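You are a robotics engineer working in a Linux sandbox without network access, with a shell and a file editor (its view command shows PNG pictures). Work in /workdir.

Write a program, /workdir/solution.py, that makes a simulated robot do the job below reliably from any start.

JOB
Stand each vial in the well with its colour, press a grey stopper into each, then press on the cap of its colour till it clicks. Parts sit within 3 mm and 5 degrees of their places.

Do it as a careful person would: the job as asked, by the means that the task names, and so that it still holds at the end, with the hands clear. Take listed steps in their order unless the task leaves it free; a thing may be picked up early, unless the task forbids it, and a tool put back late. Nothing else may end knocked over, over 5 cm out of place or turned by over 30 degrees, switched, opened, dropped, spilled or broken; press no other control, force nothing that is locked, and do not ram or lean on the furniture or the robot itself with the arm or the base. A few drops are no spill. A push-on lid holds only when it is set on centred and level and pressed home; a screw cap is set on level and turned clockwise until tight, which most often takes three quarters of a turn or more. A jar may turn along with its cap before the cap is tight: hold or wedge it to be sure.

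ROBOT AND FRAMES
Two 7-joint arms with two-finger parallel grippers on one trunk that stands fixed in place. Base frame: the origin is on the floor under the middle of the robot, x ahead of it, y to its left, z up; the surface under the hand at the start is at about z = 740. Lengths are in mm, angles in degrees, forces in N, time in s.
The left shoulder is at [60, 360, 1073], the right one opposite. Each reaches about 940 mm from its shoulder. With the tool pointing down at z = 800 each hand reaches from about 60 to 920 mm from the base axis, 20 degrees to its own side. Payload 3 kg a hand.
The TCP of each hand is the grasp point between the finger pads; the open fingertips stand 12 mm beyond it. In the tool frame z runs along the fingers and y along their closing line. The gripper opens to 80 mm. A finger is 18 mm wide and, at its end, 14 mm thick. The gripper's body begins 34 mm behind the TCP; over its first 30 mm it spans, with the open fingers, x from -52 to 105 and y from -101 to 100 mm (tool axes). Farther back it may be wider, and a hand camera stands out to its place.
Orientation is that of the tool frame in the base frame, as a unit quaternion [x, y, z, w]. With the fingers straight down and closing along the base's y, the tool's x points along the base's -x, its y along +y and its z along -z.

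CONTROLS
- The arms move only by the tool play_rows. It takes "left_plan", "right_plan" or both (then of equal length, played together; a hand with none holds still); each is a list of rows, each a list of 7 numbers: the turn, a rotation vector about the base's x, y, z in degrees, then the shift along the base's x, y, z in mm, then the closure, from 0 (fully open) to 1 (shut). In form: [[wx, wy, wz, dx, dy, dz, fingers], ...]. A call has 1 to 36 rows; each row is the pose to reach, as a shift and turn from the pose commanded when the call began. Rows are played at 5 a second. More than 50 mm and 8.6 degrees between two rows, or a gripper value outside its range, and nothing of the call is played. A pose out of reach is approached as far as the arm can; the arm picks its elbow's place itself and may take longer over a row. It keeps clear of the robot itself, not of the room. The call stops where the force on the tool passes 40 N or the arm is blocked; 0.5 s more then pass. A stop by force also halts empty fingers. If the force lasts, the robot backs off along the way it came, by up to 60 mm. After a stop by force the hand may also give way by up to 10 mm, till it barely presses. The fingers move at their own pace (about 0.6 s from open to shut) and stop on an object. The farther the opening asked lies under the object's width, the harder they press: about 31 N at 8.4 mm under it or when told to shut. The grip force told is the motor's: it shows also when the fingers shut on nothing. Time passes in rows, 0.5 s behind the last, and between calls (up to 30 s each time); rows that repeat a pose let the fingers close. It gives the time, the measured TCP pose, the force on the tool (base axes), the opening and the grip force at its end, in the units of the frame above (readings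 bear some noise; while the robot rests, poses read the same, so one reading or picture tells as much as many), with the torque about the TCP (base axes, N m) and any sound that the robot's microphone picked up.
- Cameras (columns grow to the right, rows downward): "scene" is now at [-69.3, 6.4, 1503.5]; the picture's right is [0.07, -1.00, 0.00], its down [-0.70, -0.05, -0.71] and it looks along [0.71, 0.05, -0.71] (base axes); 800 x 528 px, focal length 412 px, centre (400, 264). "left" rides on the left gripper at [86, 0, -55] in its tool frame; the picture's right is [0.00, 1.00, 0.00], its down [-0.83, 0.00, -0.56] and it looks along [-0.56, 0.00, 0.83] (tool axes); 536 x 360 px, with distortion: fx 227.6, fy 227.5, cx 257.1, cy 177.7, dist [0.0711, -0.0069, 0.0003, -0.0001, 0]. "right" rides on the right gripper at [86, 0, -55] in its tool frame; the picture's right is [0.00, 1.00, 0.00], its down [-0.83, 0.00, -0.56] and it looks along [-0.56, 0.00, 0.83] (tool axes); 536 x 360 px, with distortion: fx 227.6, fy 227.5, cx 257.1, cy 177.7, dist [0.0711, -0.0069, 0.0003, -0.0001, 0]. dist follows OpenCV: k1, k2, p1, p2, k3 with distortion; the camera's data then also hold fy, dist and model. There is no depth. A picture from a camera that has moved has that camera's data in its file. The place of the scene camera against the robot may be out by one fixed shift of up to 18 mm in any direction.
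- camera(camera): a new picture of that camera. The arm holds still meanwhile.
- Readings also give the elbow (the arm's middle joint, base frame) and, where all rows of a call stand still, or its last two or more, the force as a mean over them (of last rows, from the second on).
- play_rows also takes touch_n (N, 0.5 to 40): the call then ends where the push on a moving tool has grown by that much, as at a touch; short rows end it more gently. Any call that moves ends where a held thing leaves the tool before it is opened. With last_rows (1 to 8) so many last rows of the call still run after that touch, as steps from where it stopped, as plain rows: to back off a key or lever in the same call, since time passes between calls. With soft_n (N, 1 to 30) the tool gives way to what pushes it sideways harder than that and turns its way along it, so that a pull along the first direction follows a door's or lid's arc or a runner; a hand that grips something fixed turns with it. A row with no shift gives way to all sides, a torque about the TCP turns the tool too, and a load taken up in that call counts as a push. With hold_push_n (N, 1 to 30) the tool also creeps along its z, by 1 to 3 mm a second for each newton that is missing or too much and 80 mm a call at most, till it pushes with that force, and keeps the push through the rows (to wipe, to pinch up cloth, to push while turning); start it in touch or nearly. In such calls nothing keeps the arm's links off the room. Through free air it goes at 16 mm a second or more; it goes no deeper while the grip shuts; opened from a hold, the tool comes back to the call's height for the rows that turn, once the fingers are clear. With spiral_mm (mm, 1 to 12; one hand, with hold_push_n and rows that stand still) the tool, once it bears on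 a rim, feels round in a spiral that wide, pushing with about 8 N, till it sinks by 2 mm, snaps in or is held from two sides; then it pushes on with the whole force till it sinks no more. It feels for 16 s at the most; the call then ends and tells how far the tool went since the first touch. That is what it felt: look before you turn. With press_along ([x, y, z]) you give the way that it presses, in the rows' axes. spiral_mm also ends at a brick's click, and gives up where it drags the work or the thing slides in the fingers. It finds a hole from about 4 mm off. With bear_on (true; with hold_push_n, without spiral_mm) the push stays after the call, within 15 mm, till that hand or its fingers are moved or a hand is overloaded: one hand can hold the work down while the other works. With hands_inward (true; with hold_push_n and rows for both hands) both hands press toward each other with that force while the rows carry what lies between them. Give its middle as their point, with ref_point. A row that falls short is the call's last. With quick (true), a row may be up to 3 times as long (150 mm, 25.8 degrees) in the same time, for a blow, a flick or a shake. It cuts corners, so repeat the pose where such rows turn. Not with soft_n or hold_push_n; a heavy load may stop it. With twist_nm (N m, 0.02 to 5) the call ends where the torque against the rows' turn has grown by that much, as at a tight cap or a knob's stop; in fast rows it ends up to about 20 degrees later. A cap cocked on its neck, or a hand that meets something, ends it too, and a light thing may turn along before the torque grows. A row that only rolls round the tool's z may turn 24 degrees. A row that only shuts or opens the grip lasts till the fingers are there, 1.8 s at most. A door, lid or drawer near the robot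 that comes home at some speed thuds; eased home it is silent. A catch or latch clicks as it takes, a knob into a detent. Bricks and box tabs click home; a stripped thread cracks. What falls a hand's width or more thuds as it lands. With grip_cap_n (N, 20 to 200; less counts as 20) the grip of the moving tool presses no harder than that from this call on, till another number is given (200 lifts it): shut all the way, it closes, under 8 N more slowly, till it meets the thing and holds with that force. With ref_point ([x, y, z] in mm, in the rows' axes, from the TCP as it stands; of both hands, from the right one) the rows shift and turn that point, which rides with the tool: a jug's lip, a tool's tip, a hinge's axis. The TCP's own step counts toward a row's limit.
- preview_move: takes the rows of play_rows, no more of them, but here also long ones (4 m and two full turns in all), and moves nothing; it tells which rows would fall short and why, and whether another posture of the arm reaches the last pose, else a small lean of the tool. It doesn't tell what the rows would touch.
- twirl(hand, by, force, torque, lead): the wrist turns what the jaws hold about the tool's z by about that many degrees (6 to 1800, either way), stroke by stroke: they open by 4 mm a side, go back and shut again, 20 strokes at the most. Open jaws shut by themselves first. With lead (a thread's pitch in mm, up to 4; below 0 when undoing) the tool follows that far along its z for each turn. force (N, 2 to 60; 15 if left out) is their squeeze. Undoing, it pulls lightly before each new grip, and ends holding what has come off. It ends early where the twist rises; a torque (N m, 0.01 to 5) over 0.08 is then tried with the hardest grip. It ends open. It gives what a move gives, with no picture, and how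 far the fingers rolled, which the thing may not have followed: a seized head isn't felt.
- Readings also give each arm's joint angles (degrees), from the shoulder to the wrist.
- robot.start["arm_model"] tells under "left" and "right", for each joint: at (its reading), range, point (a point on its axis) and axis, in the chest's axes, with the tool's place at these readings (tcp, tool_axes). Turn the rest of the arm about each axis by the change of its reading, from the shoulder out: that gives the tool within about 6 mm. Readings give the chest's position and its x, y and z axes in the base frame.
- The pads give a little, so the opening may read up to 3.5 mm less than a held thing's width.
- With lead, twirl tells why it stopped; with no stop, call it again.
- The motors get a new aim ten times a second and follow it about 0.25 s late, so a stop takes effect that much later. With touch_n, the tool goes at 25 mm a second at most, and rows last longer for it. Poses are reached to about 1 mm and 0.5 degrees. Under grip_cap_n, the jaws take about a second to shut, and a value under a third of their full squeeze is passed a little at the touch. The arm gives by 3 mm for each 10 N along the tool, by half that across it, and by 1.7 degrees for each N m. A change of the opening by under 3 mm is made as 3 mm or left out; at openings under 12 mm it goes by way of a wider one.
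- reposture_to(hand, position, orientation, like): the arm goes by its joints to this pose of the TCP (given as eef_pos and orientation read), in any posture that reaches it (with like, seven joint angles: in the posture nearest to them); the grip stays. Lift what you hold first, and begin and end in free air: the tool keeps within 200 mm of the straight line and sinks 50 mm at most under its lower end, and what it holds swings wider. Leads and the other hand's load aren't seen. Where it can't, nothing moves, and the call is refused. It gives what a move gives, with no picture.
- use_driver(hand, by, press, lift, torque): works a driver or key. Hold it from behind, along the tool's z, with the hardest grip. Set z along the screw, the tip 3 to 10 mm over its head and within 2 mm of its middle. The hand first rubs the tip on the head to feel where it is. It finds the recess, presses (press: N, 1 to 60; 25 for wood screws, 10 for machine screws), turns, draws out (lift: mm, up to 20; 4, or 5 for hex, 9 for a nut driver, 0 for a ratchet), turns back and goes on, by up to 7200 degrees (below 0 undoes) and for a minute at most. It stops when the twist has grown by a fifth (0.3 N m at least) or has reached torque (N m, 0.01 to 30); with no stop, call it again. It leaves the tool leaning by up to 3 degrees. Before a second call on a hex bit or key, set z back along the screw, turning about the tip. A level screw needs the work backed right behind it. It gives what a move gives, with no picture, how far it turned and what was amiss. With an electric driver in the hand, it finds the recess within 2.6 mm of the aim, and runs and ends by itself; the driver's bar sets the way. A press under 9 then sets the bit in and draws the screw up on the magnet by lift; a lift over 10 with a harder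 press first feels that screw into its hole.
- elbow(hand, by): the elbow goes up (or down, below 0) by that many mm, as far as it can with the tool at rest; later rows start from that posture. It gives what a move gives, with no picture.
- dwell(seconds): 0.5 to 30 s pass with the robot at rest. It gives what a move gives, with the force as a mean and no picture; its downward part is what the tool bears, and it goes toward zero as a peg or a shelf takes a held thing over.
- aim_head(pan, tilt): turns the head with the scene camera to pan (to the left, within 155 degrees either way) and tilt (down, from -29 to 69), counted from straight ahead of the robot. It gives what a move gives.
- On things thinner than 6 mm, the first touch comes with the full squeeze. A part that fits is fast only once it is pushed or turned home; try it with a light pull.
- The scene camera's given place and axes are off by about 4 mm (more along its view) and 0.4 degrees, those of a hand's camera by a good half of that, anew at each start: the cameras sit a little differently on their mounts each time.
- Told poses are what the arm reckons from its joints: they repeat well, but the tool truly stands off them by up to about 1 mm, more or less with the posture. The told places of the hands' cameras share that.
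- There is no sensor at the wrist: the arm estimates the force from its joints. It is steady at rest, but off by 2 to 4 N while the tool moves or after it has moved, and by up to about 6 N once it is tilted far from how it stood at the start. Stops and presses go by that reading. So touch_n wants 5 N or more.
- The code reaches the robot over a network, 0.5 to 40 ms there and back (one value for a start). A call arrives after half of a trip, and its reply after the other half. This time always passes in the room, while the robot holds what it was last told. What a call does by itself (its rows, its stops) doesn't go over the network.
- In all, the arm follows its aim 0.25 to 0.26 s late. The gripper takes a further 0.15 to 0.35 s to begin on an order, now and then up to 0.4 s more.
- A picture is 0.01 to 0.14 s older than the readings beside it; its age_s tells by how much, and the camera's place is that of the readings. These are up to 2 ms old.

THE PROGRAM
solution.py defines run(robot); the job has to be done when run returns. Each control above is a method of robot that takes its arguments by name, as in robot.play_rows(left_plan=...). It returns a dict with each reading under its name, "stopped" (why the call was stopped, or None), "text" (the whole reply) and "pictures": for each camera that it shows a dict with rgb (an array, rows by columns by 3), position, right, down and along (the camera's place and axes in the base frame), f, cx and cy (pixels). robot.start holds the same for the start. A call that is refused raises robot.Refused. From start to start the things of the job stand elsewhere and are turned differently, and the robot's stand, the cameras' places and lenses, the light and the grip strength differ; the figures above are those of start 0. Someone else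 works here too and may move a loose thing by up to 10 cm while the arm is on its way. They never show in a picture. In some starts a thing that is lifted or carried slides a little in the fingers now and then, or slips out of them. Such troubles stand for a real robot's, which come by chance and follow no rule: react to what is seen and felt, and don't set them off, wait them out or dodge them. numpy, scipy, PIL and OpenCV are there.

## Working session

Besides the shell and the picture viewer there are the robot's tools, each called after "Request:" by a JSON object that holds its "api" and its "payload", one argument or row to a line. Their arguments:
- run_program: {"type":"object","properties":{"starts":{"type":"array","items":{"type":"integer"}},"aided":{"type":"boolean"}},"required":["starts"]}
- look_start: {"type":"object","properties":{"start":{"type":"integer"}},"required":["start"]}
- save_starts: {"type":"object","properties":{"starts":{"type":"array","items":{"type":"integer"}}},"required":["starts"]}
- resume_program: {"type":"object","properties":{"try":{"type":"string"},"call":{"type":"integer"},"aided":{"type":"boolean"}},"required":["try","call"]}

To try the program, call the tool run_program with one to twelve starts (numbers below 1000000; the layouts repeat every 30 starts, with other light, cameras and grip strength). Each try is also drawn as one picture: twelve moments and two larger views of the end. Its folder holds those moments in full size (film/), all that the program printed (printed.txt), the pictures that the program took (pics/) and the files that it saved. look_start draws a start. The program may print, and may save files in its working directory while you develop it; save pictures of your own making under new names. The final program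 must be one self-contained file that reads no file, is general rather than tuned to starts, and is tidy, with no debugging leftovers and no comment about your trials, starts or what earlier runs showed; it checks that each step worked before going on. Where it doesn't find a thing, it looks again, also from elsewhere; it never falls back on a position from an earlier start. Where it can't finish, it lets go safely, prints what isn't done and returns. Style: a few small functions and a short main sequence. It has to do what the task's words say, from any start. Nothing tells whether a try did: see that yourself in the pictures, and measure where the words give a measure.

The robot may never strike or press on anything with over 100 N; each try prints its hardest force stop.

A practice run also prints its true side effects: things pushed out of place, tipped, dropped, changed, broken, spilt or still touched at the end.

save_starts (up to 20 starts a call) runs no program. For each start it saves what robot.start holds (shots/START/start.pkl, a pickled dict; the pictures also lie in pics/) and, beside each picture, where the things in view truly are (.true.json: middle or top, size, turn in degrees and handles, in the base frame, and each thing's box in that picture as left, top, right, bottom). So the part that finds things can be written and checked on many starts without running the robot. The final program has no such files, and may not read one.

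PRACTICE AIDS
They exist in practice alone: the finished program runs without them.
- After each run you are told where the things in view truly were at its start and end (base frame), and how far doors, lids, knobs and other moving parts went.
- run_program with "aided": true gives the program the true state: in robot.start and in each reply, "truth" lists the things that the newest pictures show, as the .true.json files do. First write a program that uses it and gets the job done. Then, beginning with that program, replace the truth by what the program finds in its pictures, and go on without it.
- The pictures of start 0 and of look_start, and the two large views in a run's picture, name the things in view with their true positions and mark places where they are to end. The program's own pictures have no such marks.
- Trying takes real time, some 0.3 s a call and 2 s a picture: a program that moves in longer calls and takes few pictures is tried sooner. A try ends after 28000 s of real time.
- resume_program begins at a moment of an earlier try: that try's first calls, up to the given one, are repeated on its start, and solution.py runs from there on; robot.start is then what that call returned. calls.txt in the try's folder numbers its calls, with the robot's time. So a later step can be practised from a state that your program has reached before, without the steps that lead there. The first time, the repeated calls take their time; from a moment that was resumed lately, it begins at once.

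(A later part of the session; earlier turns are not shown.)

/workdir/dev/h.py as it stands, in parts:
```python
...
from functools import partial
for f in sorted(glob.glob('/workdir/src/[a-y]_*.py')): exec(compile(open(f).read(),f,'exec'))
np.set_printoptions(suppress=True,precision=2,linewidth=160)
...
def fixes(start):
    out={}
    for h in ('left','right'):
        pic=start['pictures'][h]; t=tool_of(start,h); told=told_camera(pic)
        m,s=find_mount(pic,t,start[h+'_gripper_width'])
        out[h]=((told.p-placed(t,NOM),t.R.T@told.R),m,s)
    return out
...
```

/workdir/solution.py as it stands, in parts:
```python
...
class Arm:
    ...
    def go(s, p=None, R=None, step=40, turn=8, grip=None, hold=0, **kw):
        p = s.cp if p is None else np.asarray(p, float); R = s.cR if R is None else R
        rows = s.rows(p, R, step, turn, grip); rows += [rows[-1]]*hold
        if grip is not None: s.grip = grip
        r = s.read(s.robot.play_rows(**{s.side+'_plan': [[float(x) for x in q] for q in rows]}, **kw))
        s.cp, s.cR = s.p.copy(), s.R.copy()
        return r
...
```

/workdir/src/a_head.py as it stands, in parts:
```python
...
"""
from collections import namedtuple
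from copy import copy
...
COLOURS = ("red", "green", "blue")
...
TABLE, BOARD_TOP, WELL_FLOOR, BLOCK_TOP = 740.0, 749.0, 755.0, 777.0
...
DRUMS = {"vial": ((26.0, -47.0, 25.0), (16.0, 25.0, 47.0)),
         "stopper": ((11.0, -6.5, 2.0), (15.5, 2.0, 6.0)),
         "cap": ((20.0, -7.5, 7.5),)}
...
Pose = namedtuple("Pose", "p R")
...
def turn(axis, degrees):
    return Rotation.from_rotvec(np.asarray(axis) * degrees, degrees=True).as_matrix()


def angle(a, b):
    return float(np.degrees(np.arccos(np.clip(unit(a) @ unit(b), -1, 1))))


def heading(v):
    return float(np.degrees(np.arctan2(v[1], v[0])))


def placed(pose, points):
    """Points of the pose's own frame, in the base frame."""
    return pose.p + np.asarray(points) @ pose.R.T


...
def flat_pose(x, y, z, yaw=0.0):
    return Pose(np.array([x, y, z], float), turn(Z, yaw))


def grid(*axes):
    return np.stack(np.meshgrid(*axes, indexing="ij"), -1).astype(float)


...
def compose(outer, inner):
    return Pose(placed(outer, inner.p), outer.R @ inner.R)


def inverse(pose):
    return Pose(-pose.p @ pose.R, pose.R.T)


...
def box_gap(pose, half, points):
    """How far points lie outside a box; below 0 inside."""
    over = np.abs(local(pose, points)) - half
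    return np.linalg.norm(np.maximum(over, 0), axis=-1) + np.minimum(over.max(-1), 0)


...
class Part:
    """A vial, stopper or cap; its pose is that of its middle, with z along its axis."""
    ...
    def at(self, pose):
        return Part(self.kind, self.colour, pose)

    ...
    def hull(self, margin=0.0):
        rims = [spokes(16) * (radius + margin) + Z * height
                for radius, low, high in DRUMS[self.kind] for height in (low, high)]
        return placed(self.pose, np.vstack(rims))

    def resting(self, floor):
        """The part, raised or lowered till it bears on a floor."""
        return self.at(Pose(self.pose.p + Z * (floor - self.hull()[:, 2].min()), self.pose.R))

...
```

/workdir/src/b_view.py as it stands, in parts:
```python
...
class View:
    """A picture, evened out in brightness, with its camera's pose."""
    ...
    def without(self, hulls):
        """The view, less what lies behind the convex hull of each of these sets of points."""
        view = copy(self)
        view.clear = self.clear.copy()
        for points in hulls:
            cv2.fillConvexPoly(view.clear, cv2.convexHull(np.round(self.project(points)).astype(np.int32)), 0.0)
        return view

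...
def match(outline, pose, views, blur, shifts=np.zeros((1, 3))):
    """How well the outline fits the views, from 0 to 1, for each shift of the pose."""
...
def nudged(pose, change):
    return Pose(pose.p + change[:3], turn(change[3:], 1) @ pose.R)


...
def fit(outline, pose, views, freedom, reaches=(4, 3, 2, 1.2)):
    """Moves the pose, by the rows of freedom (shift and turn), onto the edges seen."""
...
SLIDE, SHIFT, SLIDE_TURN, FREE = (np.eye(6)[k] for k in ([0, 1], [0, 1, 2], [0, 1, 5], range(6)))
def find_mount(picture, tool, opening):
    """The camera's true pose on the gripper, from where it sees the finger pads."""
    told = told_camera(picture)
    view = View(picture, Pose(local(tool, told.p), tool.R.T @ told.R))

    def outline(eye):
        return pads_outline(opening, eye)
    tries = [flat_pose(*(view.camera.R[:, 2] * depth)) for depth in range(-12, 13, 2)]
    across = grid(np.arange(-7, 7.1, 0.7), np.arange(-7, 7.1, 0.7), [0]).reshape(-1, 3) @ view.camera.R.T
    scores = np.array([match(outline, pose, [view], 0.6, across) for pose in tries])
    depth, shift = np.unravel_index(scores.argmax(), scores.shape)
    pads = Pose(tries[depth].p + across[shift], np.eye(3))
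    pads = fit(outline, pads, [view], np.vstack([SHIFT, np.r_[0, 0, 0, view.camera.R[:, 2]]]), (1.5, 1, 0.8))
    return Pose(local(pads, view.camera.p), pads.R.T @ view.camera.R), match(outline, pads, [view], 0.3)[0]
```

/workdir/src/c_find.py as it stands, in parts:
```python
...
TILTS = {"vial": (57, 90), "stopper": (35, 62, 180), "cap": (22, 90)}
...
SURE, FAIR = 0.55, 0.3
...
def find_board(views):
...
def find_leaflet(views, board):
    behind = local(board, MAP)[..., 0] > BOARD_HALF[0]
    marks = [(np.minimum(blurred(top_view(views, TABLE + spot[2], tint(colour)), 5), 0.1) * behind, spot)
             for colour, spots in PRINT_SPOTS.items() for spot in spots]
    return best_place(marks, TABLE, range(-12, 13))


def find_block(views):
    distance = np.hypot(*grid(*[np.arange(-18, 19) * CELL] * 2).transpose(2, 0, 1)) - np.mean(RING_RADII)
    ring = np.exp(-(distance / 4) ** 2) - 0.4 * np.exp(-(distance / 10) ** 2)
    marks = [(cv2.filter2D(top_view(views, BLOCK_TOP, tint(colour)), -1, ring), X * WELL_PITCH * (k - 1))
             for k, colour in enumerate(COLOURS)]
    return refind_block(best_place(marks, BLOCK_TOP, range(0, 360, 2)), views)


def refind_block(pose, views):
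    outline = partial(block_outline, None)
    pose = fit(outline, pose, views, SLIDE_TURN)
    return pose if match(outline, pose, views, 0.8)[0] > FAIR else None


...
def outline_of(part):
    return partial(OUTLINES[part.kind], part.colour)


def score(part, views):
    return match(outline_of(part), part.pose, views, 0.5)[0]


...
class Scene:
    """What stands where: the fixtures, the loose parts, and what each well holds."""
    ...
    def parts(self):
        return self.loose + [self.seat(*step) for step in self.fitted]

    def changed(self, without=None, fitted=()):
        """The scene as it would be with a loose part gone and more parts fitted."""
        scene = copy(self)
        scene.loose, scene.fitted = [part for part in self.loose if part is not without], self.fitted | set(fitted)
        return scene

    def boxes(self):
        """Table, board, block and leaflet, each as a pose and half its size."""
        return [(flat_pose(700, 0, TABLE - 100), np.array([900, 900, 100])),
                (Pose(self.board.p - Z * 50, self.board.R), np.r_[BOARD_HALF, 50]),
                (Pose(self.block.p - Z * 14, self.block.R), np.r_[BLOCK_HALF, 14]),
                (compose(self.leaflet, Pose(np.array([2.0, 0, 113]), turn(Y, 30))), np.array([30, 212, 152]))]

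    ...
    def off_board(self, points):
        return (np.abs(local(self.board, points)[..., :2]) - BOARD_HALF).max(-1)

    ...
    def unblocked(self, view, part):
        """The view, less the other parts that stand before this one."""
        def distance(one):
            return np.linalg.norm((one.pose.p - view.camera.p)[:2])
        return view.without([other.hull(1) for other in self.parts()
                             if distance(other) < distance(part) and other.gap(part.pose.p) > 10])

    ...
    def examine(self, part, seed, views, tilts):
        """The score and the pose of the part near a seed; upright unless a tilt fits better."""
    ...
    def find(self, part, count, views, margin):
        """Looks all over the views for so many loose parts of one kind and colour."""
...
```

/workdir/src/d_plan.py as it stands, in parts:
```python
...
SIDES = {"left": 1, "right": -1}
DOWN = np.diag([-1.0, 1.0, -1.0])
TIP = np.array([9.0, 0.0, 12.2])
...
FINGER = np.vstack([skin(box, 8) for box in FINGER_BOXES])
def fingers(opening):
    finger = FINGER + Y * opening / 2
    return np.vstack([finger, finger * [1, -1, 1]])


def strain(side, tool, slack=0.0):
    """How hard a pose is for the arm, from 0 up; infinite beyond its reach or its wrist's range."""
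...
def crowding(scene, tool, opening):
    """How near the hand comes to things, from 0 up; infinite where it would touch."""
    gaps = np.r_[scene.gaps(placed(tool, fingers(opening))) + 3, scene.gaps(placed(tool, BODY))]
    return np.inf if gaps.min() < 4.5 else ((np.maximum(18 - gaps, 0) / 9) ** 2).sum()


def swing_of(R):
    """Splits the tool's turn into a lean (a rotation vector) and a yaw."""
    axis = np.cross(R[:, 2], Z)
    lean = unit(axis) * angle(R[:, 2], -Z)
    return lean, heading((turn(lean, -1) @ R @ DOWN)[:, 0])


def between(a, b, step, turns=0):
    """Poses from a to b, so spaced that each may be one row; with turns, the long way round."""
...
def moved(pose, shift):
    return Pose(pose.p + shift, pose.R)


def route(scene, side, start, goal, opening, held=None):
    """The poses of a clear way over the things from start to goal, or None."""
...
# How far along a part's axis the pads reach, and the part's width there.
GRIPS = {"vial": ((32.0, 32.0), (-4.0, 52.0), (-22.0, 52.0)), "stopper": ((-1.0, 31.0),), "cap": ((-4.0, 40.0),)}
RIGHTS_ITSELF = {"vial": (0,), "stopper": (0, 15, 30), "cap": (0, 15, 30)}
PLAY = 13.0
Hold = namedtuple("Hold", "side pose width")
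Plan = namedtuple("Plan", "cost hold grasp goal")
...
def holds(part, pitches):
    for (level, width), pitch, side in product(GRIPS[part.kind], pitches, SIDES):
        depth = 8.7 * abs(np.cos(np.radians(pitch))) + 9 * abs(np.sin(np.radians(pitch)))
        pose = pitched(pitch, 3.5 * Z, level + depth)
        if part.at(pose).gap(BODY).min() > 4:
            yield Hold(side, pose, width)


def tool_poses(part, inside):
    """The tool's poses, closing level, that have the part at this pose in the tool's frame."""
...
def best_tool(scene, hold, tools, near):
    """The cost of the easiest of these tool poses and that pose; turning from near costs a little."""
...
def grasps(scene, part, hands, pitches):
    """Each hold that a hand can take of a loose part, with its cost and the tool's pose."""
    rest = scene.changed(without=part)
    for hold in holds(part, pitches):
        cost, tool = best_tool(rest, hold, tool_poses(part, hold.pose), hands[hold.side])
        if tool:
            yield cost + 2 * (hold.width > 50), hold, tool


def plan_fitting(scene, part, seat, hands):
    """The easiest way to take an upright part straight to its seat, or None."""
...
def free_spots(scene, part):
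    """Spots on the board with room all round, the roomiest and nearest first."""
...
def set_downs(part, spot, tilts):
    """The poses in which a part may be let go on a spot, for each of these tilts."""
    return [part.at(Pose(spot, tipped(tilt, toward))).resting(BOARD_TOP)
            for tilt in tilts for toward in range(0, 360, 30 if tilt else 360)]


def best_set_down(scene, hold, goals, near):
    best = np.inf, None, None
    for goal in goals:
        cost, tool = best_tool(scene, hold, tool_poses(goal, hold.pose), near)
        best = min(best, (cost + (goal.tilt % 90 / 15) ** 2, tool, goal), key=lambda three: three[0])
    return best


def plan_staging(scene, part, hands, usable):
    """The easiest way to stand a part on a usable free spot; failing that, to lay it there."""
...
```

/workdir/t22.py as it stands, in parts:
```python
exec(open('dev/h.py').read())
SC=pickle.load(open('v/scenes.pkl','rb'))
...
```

```bash
cd /workdir; python - <<'E'
s=open('src/d_plan.py').read()
s=s.replace('''GRIPS = {"vial": ((32.0, 32.0), (-4.0, 52.0), (-22.0, 52.0)),''','''GRIPS = {"vial": ((32.0, 32.0), (-4.0, 52.0), (-20.0, 52.0), (-34.0, 52.0)),''')
s=s.replace('''            yield cost + 2 * (hold.width > 50), hold, tool''','''            yield cost + hold.cost, hold, tool''')
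s=s.replace('''Hold = namedtuple("Hold", "side pose width")''','''Hold = namedtuple("Hold", "side pose width cost")''')
s=s.replace('''            yield Hold(side, pose, width)''','''            swings = abs(level + depth + 8) * abs(np.sin(np.radians(part.tilt))) if part.kind == "vial" else 0
            yield Hold(side, pose, width, (pitch != 0) + swings / 12)''')
open('src/d_plan.py','w').write(s)
s=open('src/c_find.py').read()
s=s.replace("np.array([30, 212, 152]))]","np.array([34, 216, 156]))]")
open('src/c_find.py','w').write(s)
E
cat > src/e_hand.py <<'E'
# ---------------------------------------------------------------- the hands

class Trouble(Exception):
    """A step did not go as it should."""


class Hand:
    """One arm with its gripper and its camera."""

    def __init__(self, robot, side):
        self.robot, self.side = robot, side
        self.held, self.sounds = None, ""
        self.read(robot.start)
        self.opening = self.width
        self.mount = find_mount(robot.start["pictures"][side], self.pose, self.width)

    def read(self, reply):
        turned = Rotation.from_quat(reply[self.side + "_orientation"]).as_matrix()
        self.pose = Pose(np.array(reply[self.side + "_eef_pos"], float), turned)
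        self.width = reply[self.side + "_gripper_width"]
        self.sounds += str(reply.get("heard") or "")

    def rows(self, poses):
        return [[*Rotation.from_matrix(pose.R @ self.pose.R.T).as_rotvec(degrees=True).tolist(),
                 *(pose.p - self.pose.p).tolist(), float(np.clip(1 - self.opening / 80, 0, 1))] for pose in poses]

    def play(self, poses, **options):
        """Plays one call and tells whether it ran to its end."""
        reply = self.robot.play_rows(**{self.side + "_plan": self.rows(poses)}, **options)
        self.read(reply)
        note("play", self, poses, options, reply)
        if self.held and self.width < 12:
            part, self.held = self.held, None
            raise Trouble(f"the {part} slipped out of the fingers")
        return not reply["stopped"]

    def follow(self, poses):
        while poses:
            turns = np.cumsum([angle(a.R[:, 0], b.R[:, 0]) for a, b in zip([self.pose] + poses, poses)])
            count = min(36, int((turns < 150).sum()))
            if not self.play(poses[:count]):
                raise Trouble(f"the {self.side} arm was stopped on its way")
            poses = poses[count:]

    def shift(self, by, step=25):
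        self.follow(between(self.pose, moved(self.pose, by), step))

    def travel(self, scene, goal):
        way = route(scene, self.side, self.pose, goal, max(self.width, self.opening), self.held)
        if not way:
            raise Trouble(f"the {self.side} hand has no clear way")
        self.follow(way)

    def feel(self, goal, step, force):
        """Goes straight to the goal, unless it touches something first; tells whether it did."""
        return not self.play(between(self.pose, goal, step), touch_n=force)

    def grip(self, opening):
        self.opening = opening
        self.play([self.pose] * 2)

    def release(self, width):
        self.held = None
        self.grip(width + PLAY)

    def view(self, picture):
        view, finger = View(picture, compose(self.pose, self.mount)), FINGER + Y * (self.width / 2 - 0.5)
        pieces = [finger[finger[:, 2] >= -5], finger[(finger[:, 2] <= -5) & (FINGER[:, 1] >= 6)]]
        return view.without([placed(self.pose, piece * [1.15, sign, 1]) for piece in pieces for sign in (1, -1)])

    def look(self):
        reply = self.robot.camera(camera=self.side)
        note("look", self, reply)
        return self.view(reply["pictures"][self.side])

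    def carried(self):
        """The held part, in the base frame."""
        return self.held.at(compose(self.pose, self.held.pose))

    def measure_held(self, view):
        """Finds out how the held part really sits between the fingers."""
        part, (x, y, z) = self.carried(), self.pose.R.T
        outline, steps = outline_of(part), np.arange(-10, 10.1, 1.0)
        across, down = np.r_[x, 0 * X], np.r_[z, 0 * X]
        level = np.cross(y, part.pose.R[:, 2])
        steady = fit(outline, part.pose, [view], np.array([np.r_[level, 0 * X], np.r_[y, 0 * X]]))
        shifts = grid(steps, [0], steps).reshape(-1, 3) @ self.pose.R.T
        tries = [nudged(part.pose, np.r_[0 * X, y * swing]) for swing in range(-30, 31, 6)]
        scores = np.array([match(outline, pose, [view], 0.9, shifts) for pose in tries])
        swing, shift = np.unravel_index(scores.argmax(), scores.shape)
        freedom = np.array([across, down, np.r_[y, 0 * X], np.r_[0 * X, y]])
        slid = fit(outline, moved(tries[swing], shifts[shift]), [view], freedom, (2, 1.5, 1, 1))
        values = [match(outline, pose, [view], 0.4)[0] for pose in (steady, slid)]
        differs = np.linalg.norm(slid.p - steady.p) > 2 or angle(slid.R[:, 2], steady.R[:, 2]) > 4
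        best = slid if differs and values[1] > values[0] + 0.02 else steady
        note("held", self, part, steady, slid, values, best is slid)
        if max(values) > FAIR:
            self.held = part.at(compose(inverse(self.pose), best))
E
cat > src/f_job.py <<'E'
# ---------------------------------------------------------------- the job

# Poses of the left hand (x, y, z, yaw, lean) for looking round; the right hand mirrors them.
LOOKOUTS = ((470, 260, 960, 0, 5), (690, 380, 1020, 0, -5), (700, 150, 1010, -15, -15))
MORE_LOOKOUTS = ((740, 300, 1000, 50, -15), (560, 420, 980, -60, 0), (430, 170, 1000, -20, -20))
PARKED = (400, 500, 1040, 0, 0)
HOVER = 888.0
RISE = {"vial": 52.0, "stopper": 55.0, "cap": 55.0}


def lookout(side, x, y, z, yaw, lean):
    sign = SIDES[side]
    return Pose(np.array([x, sign * y, z], float), turn(Z, sign * yaw) @ turn(Y, -lean) @ DOWN)


def hover(tool):
    return moved(tool, Z * max(HOVER - tool.p[2], 50))


class Cell:
    """The two hands and what they know of the scene."""

    def __init__(self, robot):
        self.robot = robot
        self.hands = {side: Hand(robot, side) for side in SIDES}
        self.scene = None

    def poses(self):
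        return {side: hand.pose for side, hand in self.hands.items()}

    def look_from(self, places):
        """Both hands' views from each of these places."""
        views = []
        for place in places:
            ways = {side: between(hand.pose, lookout(side, *place), 45) for side, hand in self.hands.items()}
            count = max(map(len, ways.values()))
            reply = self.robot.play_rows(**{side + "_plan": self.hands[side].rows(way + way[-1:] * (count - len(way)))
                                            for side, way in ways.items()})
            for hand in self.hands.values():
                hand.read(reply)
            views += [hand.look() for hand in self.hands.values()]
        return views

    def missing(self):
        """Each sort of part, with how many of them are neither known as loose nor fitted."""
        have = Counter((part.kind, part.colour) for part in self.scene.parts())
        need = Counter(sort for kind in ("cap", "vial", "stopper") for colour in COLOURS
                       for sort in [(kind, self.scene.seat(kind, colour).colour)])
        return list((need - have).items())

    def survey(self):
        """Looks round till fixtures and parts are found, or no place to look from is left."""
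        old, views = self.scene, []
        for side, hand in self.hands.items():
            hand.opening = 80
            if old:
                hand.travel(old, lookout(side, *LOOKOUTS[0]))
        for places, margin in ((LOOKOUTS, 130), (MORE_LOOKOUTS, 260)):
            views += self.look_from(places)
            board, block = old.board if old else find_board(views), find_block(views)
            if board and block:
                self.scene = Scene(board, find_leaflet(views, board), block)
                self.scene.fitted = old.fitted if old else set()
                for (kind, colour), count in self.missing():
                    self.scene.loose += self.scene.find(Part(kind, colour, None), count, views, margin)
                if not self.missing():
                    break
        if self.scene is old:
            raise Trouble("the board or the block is not in sight")

    def take_turn(self, side):
        """Gets the other hand out of the way."""
        for other, hand in self.hands.items():
            parked = lookout(other, *PARKED)
            if other != side and np.linalg.norm(hand.pose.p - parked.p) > 20:
                hand.travel(self.scene, parked)
        return self.hands[side]

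    def second_view(self, hand):
        x, y, _ = hand.pose.R.T
        for shift in (y * 70, -y * 70, -x * 60, x * 60):
            goal = moved(hand.pose, shift * [1, 1, 0])
            if strain(hand.side, goal) < np.inf and crowding(self.scene, goal, hand.width) < 1:
                hand.travel(self.scene, goal)
                break
        return hand.look()

    def look_closely(self, hand, part):
        """Corrects a loose part's pose from nearby; it may have been moved."""
        scene = self.scene.changed(without=part)
        views = [hand.look()]
        value, seen = scene.examine(part, part.pose.p, [scene.unblocked(views[0], part)], ())
        if value < SURE or part.tilt > 5 or scene.off_board(seen.pose.p) > -8:
            views.append(self.second_view(hand))
            value, seen = scene.examine(part, part.pose.p, [scene.unblocked(view, part) for view in views], TILTS[part.kind])
        note("close", part, seen, value, len(views))
        if value < SURE:
            others = [one for one in scene.find(part, 1, views, 260) if np.linalg.norm(one.pose.p - part.pose.p) < 150]
            if not others and value < FAIR + 0.1:
                raise Trouble(f"the {part} is no longer where it was")
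            seen = others[0] if others else seen
        part.pose = seen.pose

    def pick(self, part, planner):
        """Takes a loose part, by the best plan for it once it has been seen from nearby."""
        plan = planner()
        for _ in range(4):
            if not plan:
                return None
            hand, before = self.take_turn(plan.hold.side), part.pose.p
            hand.opening = plan.hold.width + PLAY
            hand.travel(self.scene, hover(plan.grasp))
            self.look_closely(hand, part)
            plan = planner()
            if plan and plan.hold.side == hand.side and np.linalg.norm(part.pose.p - before) < 15:
                break
        else:
            raise Trouble(f"the {part} does not keep its place")
        note("plan", part, plan)
        hand.opening = plan.hold.width + PLAY
        hand.travel(self.scene, hover(plan.grasp))
        if hand.feel(plan.grasp, 5, 9) and hand.pose.p[2] > plan.grasp.p[2] + 2:
            raise Trouble(f"the fingers met something on their way to the {part}")
        hand.grip(0)
        if not -6 < hand.width - plan.hold.width < 2.5:
            hand.grip(plan.hold.width + PLAY)
            raise Trouble(f"the fingers did not close on the {part}")
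        inside = compose(inverse(hand.pose), compose(plan.grasp, plan.hold.pose))
        hand.held = part.at(Pose(inside.p * [1, 0, 1], plan.hold.pose.R))
        self.scene.loose.remove(part)
        hand.shift(Z * (RISE["vial"] if part.kind == "vial" else HOVER - hand.pose.p[2]), 20)
        return plan

    def tool_for(self, hand, hold, goal):
        """The tool's pose that brings the held part, as it now sits, to the goal."""
        _, tool = best_tool(self.scene, hold, tool_poses(goal, hand.held.pose), hand.pose)
        if not tool:
            raise Trouble(f"the {hand.held} cannot be brought to its place in this grip")
        return tool

    def stage(self, part, usable):
        """Moves a part to a free spot of the board; tells whether there was a way."""
        plan = self.pick(part, lambda: plan_staging(self.scene, part, self.poses(), usable))
        if plan:
            self.set_down(self.hands[plan.hold.side], plan.hold, plan.goal)
        return bool(plan)

    def set_down(self, hand, hold, goal):
        hand.travel(self.scene, moved(self.tool_for(hand, hold, goal), Z * 50))
        hand.measure_held(hand.look())
        tool = self.tool_for(hand, hold, goal)
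        hand.travel(self.scene, moved(tool, Z * 40))
        hand.feel(moved(tool, Z * 5), 5, 9)
        hand.feel(moved(tool, -Z * 8), 2, 6)
        hand.release(hold.width)
        part = goal if goal.tilt > 45 else goal.at(flat_pose(*goal.pose.p)).resting(BOARD_TOP)
        self.scene.loose.append(part)
        hand.shift(hover(hand.pose).p - hand.pose.p)

    def aim(self, hand, kind, colour):
        """Measures the held part and its seat in one picture, and gives the seat."""
        view = hand.look()
        hand.measure_held(view)
        view = view.without([hand.carried().hull(2)])
        rings = view.without([self.scene.seat(*step).hull(2) for step in self.scene.fitted])
        block = refind_block(self.scene.block, [rings]) or find_block([rings])
        if not block:
            raise Trouble("the block is no longer where it was")
        note("block", self.scene.block, block)
        self.scene.block = block
        seat, vial = self.scene.seat(kind, colour), self.scene.seat("vial", colour)
        if kind == "vial":
            return seat
        seen = vial.at(fit(outline_of(vial), vial.pose, [view], SLIDE, (3, 2, 1.2, 1)))
        note("vial", vial, seen, score(seen, [view]))
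        return seat.at(moved(seat.pose, seen.pose.p - vial.pose.p))

    def insert(self, hand, hold, kind, colour):
        """Lowers the held part into its seat and lets go."""
        seat = self.scene.seat(kind, colour)
        for attempt in range(5):
            hand.travel(self.scene, moved(self.tool_for(hand, hold, seat), Z * RISE[kind]))
            before, seat = seat, self.aim(hand, kind, colour)
            if np.linalg.norm(seat.pose.p - before.pose.p) > 15:
                continue
            tool = self.tool_for(hand, hold, seat)
            entry = moved(tool, Z * ENTRY[kind])
            if angle(tool.R[:, 0], hand.pose.R[:, 0]) > 5:
                continue
            if not hand.feel(entry, 5, 9):
                hand.feel(moved(tool, -Z * 5), 2, 8)
            left = hand.carried().pose.p[2] - seat.pose.p[2]
            note("insert", hand, seat, tool, left)
            if left < SEATED[kind]:
                hand.release(hold.width)
                self.scene.fitted.add((kind, colour))
                return seat
            hand.shift(Z * (tool.p[2] + RISE[kind] - hand.pose.p[2]))
        raise Trouble(f"the {hand.held} does not go in")

    def press(self, hand, seat):
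        """Presses on the seated part with the shut fingertips; tells whether it clicked."""
        hand.shift(Z * 22)
        hand.grip(0)
        slope = hand.pose.R[2, 0]
        tip = TIP * [np.clip(-slope * 15, -1, 1), 1, 1]
        top = seat.pose.p + Z * DRUMS[seat.kind][-1][2]
        tool = Pose(top - hand.pose.R @ tip, hand.pose.R)
        for force in (26, 34):
            hand.follow(between(hand.pose, moved(tool, Z * 6), 10))
            hand.feel(moved(tool, -Z * 16), 1.2, force)
            if "snap" in hand.sounds:
                break
        hand.shift(Z * 40)
        return "snap" in hand.sounds

    def fit_next(self, kind):
        """Fits the easiest part of this kind, or else puts one where it can be fitted from."""
        scene, hands = self.scene, self.poses()
        pairs = [(part, colour) for colour in COLOURS if (kind, colour) not in scene.fitted
                 for part in scene.loose if (part.kind, part.colour) == (kind, scene.seat(kind, colour).colour)]
        plans = [(plan_fitting(scene, part, scene.seat(kind, colour), hands), part, colour) for part, colour in pairs]
        if any(plan for plan, _, _ in plans):
            _, part, colour = min(plans, key=lambda three: three[0].cost if three[0] else np.inf)
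            plan = self.pick(part, lambda: plan_fitting(scene, part, scene.seat(kind, colour), self.poses()))
            if plan:
                hand = self.hands[plan.hold.side]
                hand.sounds = ""
                seat = self.insert(hand, plan.hold, kind, colour)
                if kind == "vial":
                    hand.shift(Z * 50)
                elif not self.press(hand, seat):
                    raise Trouble(f"the {seat} did not click")
        elif not any(self.stage(part, self.usable(part, colour)) for part, colour in pairs):
            raise Trouble(f"no {kind} is within reach")

    def future(self, part=None):
        """The scene once the vials stand in their wells."""
        scene = self.scene.changed(without=part, fitted=[("vial", colour) for colour in COLOURS])
        scene.loose = [one for one in scene.loose if one.kind != "vial"]
        return scene

    def usable(self, part, colour):
        """A test of whether the part could be fitted from a spot."""
        def test(spot):
            scene = self.scene.changed(without=part) if part.kind == "vial" else self.future(part)
            standing = part.at(flat_pose(*spot)).resting(BOARD_TOP)
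            return plan_fitting(scene, standing, scene.seat(part.kind, colour), self.poses())
        return test

    def clear_block(self):
        """Moves away a cap or stopper that the vials in their wells would shut in."""
        for part in self.scene.loose:
            if part.kind != "vial" and box_gap(*self.scene.boxes()[2], part.pose.p) < 110:
                now, later = (min((cost for cost, _, _ in grasps(scene, part, self.poses(), range(-60, 61, 10))), default=np.inf)
                              for scene in (self.scene, self.future()))
                if later > now + 3 and self.stage(part, self.usable(part, part.colour if part.kind == "cap" else "green")):
                    return True
        return False

    def recover(self):
        """Puts down what is held, lifts the hands and looks round anew."""
        for hand in self.hands.values():
            if hand.held:
                hand.shift(Z * max(HOVER + 60 - hand.pose.p[2], 0))
                hold, spots = Hold(hand.side, hand.held.pose, hand.width + 2, 0), free_spots(self.scene, hand.carried())
                for tilts, spot in product((RIGHTS_ITSELF[hand.held.kind], (90,)), spots[:6]):
                    _, tool, goal = best_set_down(self.scene, hold, set_downs(hand.held, spot, tilts), hand.pose)
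                    if tool:
                        self.set_down(hand, hold, goal)
                        break
            hand.shift(Z * max(HOVER - hand.pose.p[2], 0))
        self.survey()


ENTRY = {"vial": 26.0, "stopper": 12.0, "cap": 17.0}
SEATED = {"vial": 4.0, "stopper": 4.5, "cap": 6.0}
STEPS = [(kind, colour) for kind in ("vial", "stopper", "cap") for colour in COLOURS]


def run(robot):
    cell, troubles = Cell(robot), 0
    cell.survey()
    while troubles < 8 and len(cell.scene.fitted) < len(STEPS):
        kind = next(kind for kind, colour in STEPS if (kind, colour) not in cell.scene.fitted)
        try:
            if kind != "vial" or not cell.clear_block():
                cell.fit_next(kind)
        except Trouble as trouble:
            print(trouble)
            troubles += 1
            cell.recover()
    for side, hand in cell.hands.items():
        hand.travel(cell.scene, lookout(side, *PARKED))
    print("not done:", [step for step in STEPS if step not in cell.scene.fitted])
E
python - <<'E'
s=open('src/a_head.py').read()
s=s.replace("from collections import namedtuple","from collections import Counter, namedtuple")
open('src/a_head.py','w').write(s)
s=open('src/b_view.py').read()
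s=s.replace(", pads.R.T @ view.camera.R), match(outline, pads, [view], 0.3)[0]",", pads.R.T @ view.camera.R)")
open('src/b_view.py','w').write(s)
s=open('dev/h.py').read()
s=s.replace("m,s=find_mount(pic,t,start[h+'_gripper_width'])","m,s=find_mount(pic,t,start[h+'_gripper_width']),1")
open('dev/h.py','w').write(s)
E
cat > dev/note.py <<'E'


# ---- debugging
import pickle, time, traceback
np.set_printoptions(suppress=True, precision=1, linewidth=200)
DBG = {"clock": 0, "truth": [], "n": 0, "log": [], "calls": 0}
def _t(part):
    nm = {"vial": part.colour + " label vial", "cap": part.colour + " vial cap", "stopper": "vial stopper"}[part.kind]
    c = [t for t in DBG["truth"] if t["name"] == nm]
    if not c: return ""
    t = min(c, key=lambda t: np.linalg.norm(part.pose.p - t["centre"]))
    return "err %s t%d" % (part.pose.p - t["centre"], t["tilt"])
def _p(part): return "%s %s t%.0f>%.0f %s" % (part, part.pose.p, part.tilt, heading(part.pose.R[:, 2]), _t(part))
def _tool(t): return "%s l%.0f y%.0f" % (t.p, angle(t.R[:, 2], -Z), swing_of(t.R)[1])
def note(what, *a):
    s = None
    if what == "found": s = "%s %.2f" % (_p(a[0]), a[1])
    if what == "play":
        h, poses, opt, r = a; DBG["clock"] = r["clock"]
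        s = "%s n%d %s w%.1f off%s F%s j%s %s %s %s" % (h.side[0], len(poses), _tool(h.pose), h.width, h.pose.p - poses[-1].p, np.array(r[h.side + "_ft_force"]), np.array(r[h.side + "_joint angles"]).round().astype(int), opt or "", r.get("heard") or "", (r["stopped"] or "")[:150])
    if what == "look":
        h, r = a; DBG["truth"] = r.get("truth", []); DBG["n"] += 1
        DBG["log"].append(dict(side=h.side, pose=tuple(h.pose), mount=tuple(h.mount), width=h.width, pic=r["pictures"][h.side], truth=DBG["truth"], held=h.held and (h.held.kind, h.held.colour, tuple(h.held.pose))))
        s = "#%d" % (DBG["n"] - 1)
    if what == "held":
        h, part, steady, slid, values, used = a
        d = lambda p: "%s a%.1f" % ((p.p - part.pose.p) @ h.pose.R, np.degrees(np.arcsin(np.cross(part.pose.R[:, 2], p.R[:, 2]) @ h.pose.R[:, 1])))
        s = "%s steady %s %.2f slid %s %.2f %s %s" % (part, d(steady), values[0], d(slid), values[1], "SLID" if used else "", _t(part.at(slid if used else steady)))
    if what == "close": s = "%s moved %s %.2f views %d" % (_p(a[1]), a[1].pose.p - a[0].pose.p, a[2], a[3])
    if what == "plan":
        p = a[1]; s = "%s %s w%.0f pitch %.0f cost %.1f grasp %s goal %s t%.0f" % (a[0], p.hold.side, p.hold.width, np.degrees(np.arctan2(-p.hold.pose.R[0, 2], -p.hold.pose.R[2, 2])), p.cost, _tool(p.grasp), p.goal.pose.p, p.goal.tilt)
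    if what == "block": s = "%s moved %s" % (a[1].p, a[1].p - a[0].p)
    if what == "vial": s = "off %s %.2f %s" % (a[1].pose.p - a[0].pose.p, a[2], _t(a[1]))
    if what == "insert": s = "%s left %.1f lateral %s" % (a[1], a[3], (a[0].carried().pose.p - a[1].pose.p)[:2])
    print("%.0f %s %s" % (DBG["clock"], what, s if s else a))
_run = run
def run(robot):
    try: _run(robot)
    except Exception: traceback.print_exc(file=__import__("sys").stdout); print("CRASH")
    pickle.dump(DBG["log"], open("log.pkl", "wb"))
E
cat > build.sh <<'E'
#!/bin/bash
# build.sh dev | final
cd /workdir
python - "$1" <<'P'
import glob,re,sys
s='\n\n'.join(open(f).read().rstrip('\n')+'\n' for f in sorted(glob.glob('src/[a-y]_*.py')))
if sys.argv[1]=='dev': s+=open('dev/note.py').read()
else: s=re.sub(r'(?m)^\s*note\(.*\)\n','',s)
open('solution.py','w').write(s)
P
python -m pyflakes solution.py 2>/dev/null; python -c "import solution"; wc -l solution.py
E
chmod +x build.sh; ./build.sh dev
```

```text
1224 solution.py
```

Request:
{"api": "run_program", "payload": {
  "starts": [5],
  "aided": true
}}

```text
start 5: the program ran to its end; ended at 556 s after 288 calls; force stops 0; side effects: none; picture: runs/010_start5/film.png
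truly, at the start (base frame, mm): capping block middle [623.0, 142.0, 763.0], turned 95.0 degrees; red label vial middle [748.0, -8.0, 796.0], turned -17.0 degrees; green label vial middle [592.0, 419.0, 796.0], turned -114.0 degrees; blue label vial middle [702.0, 362.0, 796.0], turned 74.0 degrees; vial stopper middle [573.0, -67.0, 755.0], turned 109.0 degrees; vial stopper middle [637.0, -166.0, 755.0], turned 0.0 degrees; vial stopper middle [710.0, -280.0, 755.0], turned -174.0 degrees; red vial cap middle [615.0, -228.0, 756.0], turned -81.0 degrees; green vial cap middle [742.0, 86.0, 756.0], turned 45.0 degrees; blue vial cap middle [692.0, -159.0, 756.0], turned 15.0 degrees; vial kit board middle [614.0, 87.0, 744.0], turned -93.0 degrees
truly, at the end (base frame, mm): capping block middle [624.0, 142.0, 763.0], turned 95.0 degrees; red label vial middle [630.0, 65.0, 802.0], turned -16.0 degrees; green label vial middle [624.0, 142.0, 802.0], turned -111.0 degrees; blue label vial middle [617.0, 219.0, 802.0], turned 74.0 degrees; vial stopper middle [565.0, -95.0, 755.0], turned 16.0 degrees; red vial cap middle [630.0, 65.0, 849.0], turned -81.0 degrees; green vial cap middle [624.0, 142.0, 849.0], turned 30.0 degrees; blue vial cap middle [617.0, 219.0, 849.0], turned -45.0 degrees
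5  9 79 -8 56 71]   
522 look #66
522 close green cap [741.2  87.1 756.5] t0>0 err [-0.8  1.1  0.5] t0 moved [-0.8  0.4  0. ] 0.83 views 1
522 plan green cap left w40 pitch -0 cost 5.6 grasp [741.2  87.1 764.7] l0 y45 goal [623.  142.6 850.5] t0
524 play l n5 [741.1  86.6 887.8] l0 y45 w52.9 off[-0.1 -0.5 -0.2] F[-0.3  0.2  0.3] j[15 45  9 79 -8 57 71]   
529 play l n25 [741.   87.  764.6] l0 y45 w52.9 off[-0.2 -0.1 -0.1] F[-0.8 -1.1  1.2] j[16 57  8 76 -8 47 71] {'touch_n': 9}  
531 play l n2 [740.9  87.3 764.7] l0 y45 w38.9 off[-0.1  0.3  0.1] F[-0.4 -1.   1.8] j[16 57  8 76 -8 47 71]   
533 play l n7 [741.   87.7 888.2] l0 y45 w38.9 off[0.1 0.4 0.2] F[0.2 0.  1.5] j[14 45 10 79 -8 57 71]   
535 play l n9 [622.7 142.7 913.4] l0 y30 w38.9 off[-0.2  0.2 -0.3] F[ 0.2 -0.7  3.1] j[  8  21  13 115  -7  44  56]   
535 look #67
535 held green cap steady [-0.9  0.2 -0. ] a0.0 0.83 slid [-0.9  0.1 -0. ] a-0.8 0.83  err [ 0.5  1.3 -0.8] t0
535 block [623.3 142.7 777. ] moved [0.3 0.2 0. ]
535 vial off [0.3 0.9 0. ] 0.63 err [0.6 0.6 0. ] t0
538 play l n8 [623.1 142.  875.7] l0 y30 w38.9 off[ 0.3 -1.  -0. ] F[ 0.4 -0.2  2.2] j[  9  25  12 116  -8  40  56] {'touch_n': 9}  
540 play l n12 [623.3 142.9 857.6] l0 y30 w38.9 off[ 0.5 -0.1  3.9] F[ 0.  -0.1  9.2] j[ 10  27  12 116  -9  38  57] {'touch_n': 8}  
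540 insert green cap left -1.1 lateral [ 0.5 -0. ]
542 play l n2 [623.4 143.  857.8] l0 y30 w52.6 off[0.1 0.1 0.2] F[0.  0.6 1.1] j[ 10  27  12 116  -9  38  57]   
543 play l n1 [622.3 144.  875.7] l0 y30 w52.6 off[-1.1  1.  -4.1] F[ 1.8 -0.1  1.2] j[  9  25  12 116  -8  40  57]   
544 play l n2 [622.5 143.7 876.1] l1 y30 w0.0 off[ 0.2 -0.3  0.4] F[ 1.6 -1.5  0.5] j[ 10  25  12 116  -8  40  57]   
545 play l n1 [624.  143.8 876.1] l1 y30 w0.0 off[ 0.1  0.1 -0.1] F[ 1.5 -1.1  1.5] j[ 10  25  12 115  -8  40  57]   
550 play l n19 [625.5 143.  868.6] l1 y30 w0.0 off[ 1.6 -0.7 14.4] F[ 0.3 -0.4  5.2] j[ 10  26  12 115  -9  39  57] {'touch_n': 26} snap stopped in row 19 (left hand): the force on the tool changed by as much as was asked; the commanded pose now lies on the row's line, as far along as t
551 play l n2 [624.8 143.6 907.9] l0 y30 w0.0 off[-0.7  0.6 -0.7] F[ 0.4  0.8 -0.1] j[  9  22  12 115  -7  44  56]   
555 play l n18 [ 400.2  499.8 1039.8] l1 y-0 w0.0 off[ 0.2 -0.2 -0.2] F[-0.4  0.2  2.8] j[ -9 -31 -13 153  -8  57 -16]   
556 play r n5 [ 400.3 -500.  1040.3] l0 y0 w0.0 off[0.3 0.  0.3] F[ 2.3  0.6 -2.2] j[-138   57  123  149  -47   76   16]   
not done: []
```

```bash
cd /workdir; ls; wc -l src/*; ls runs | tail
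```

```text
build.sh
dev
fing.pkl
grid.py
mont.py
pics
runs
shots
solution.py
src
start0
t1.py
t10.py
t11.py
t12.py
t13.py
t14.py
t15.py
t16.py
t17.py
t18.py
t19.py
t2.py
t20.py
t21.py
t22.py
t23.py
t3.py
t4.py
t5.py
t6.py
t7.py
t8.py
t9.py
tab.py
v
  134 src/a_head.py
  252 src/b_view.py
  206 src/c_find.py
  191 src/d_plan.py
   98 src/e_hand.py
  295 src/f_job.py
 1176 total
008_start44
008_start49
008_start51
008_start55
008_start57
009_start60
009_start64
009_start85
009_start87
010_start5
```

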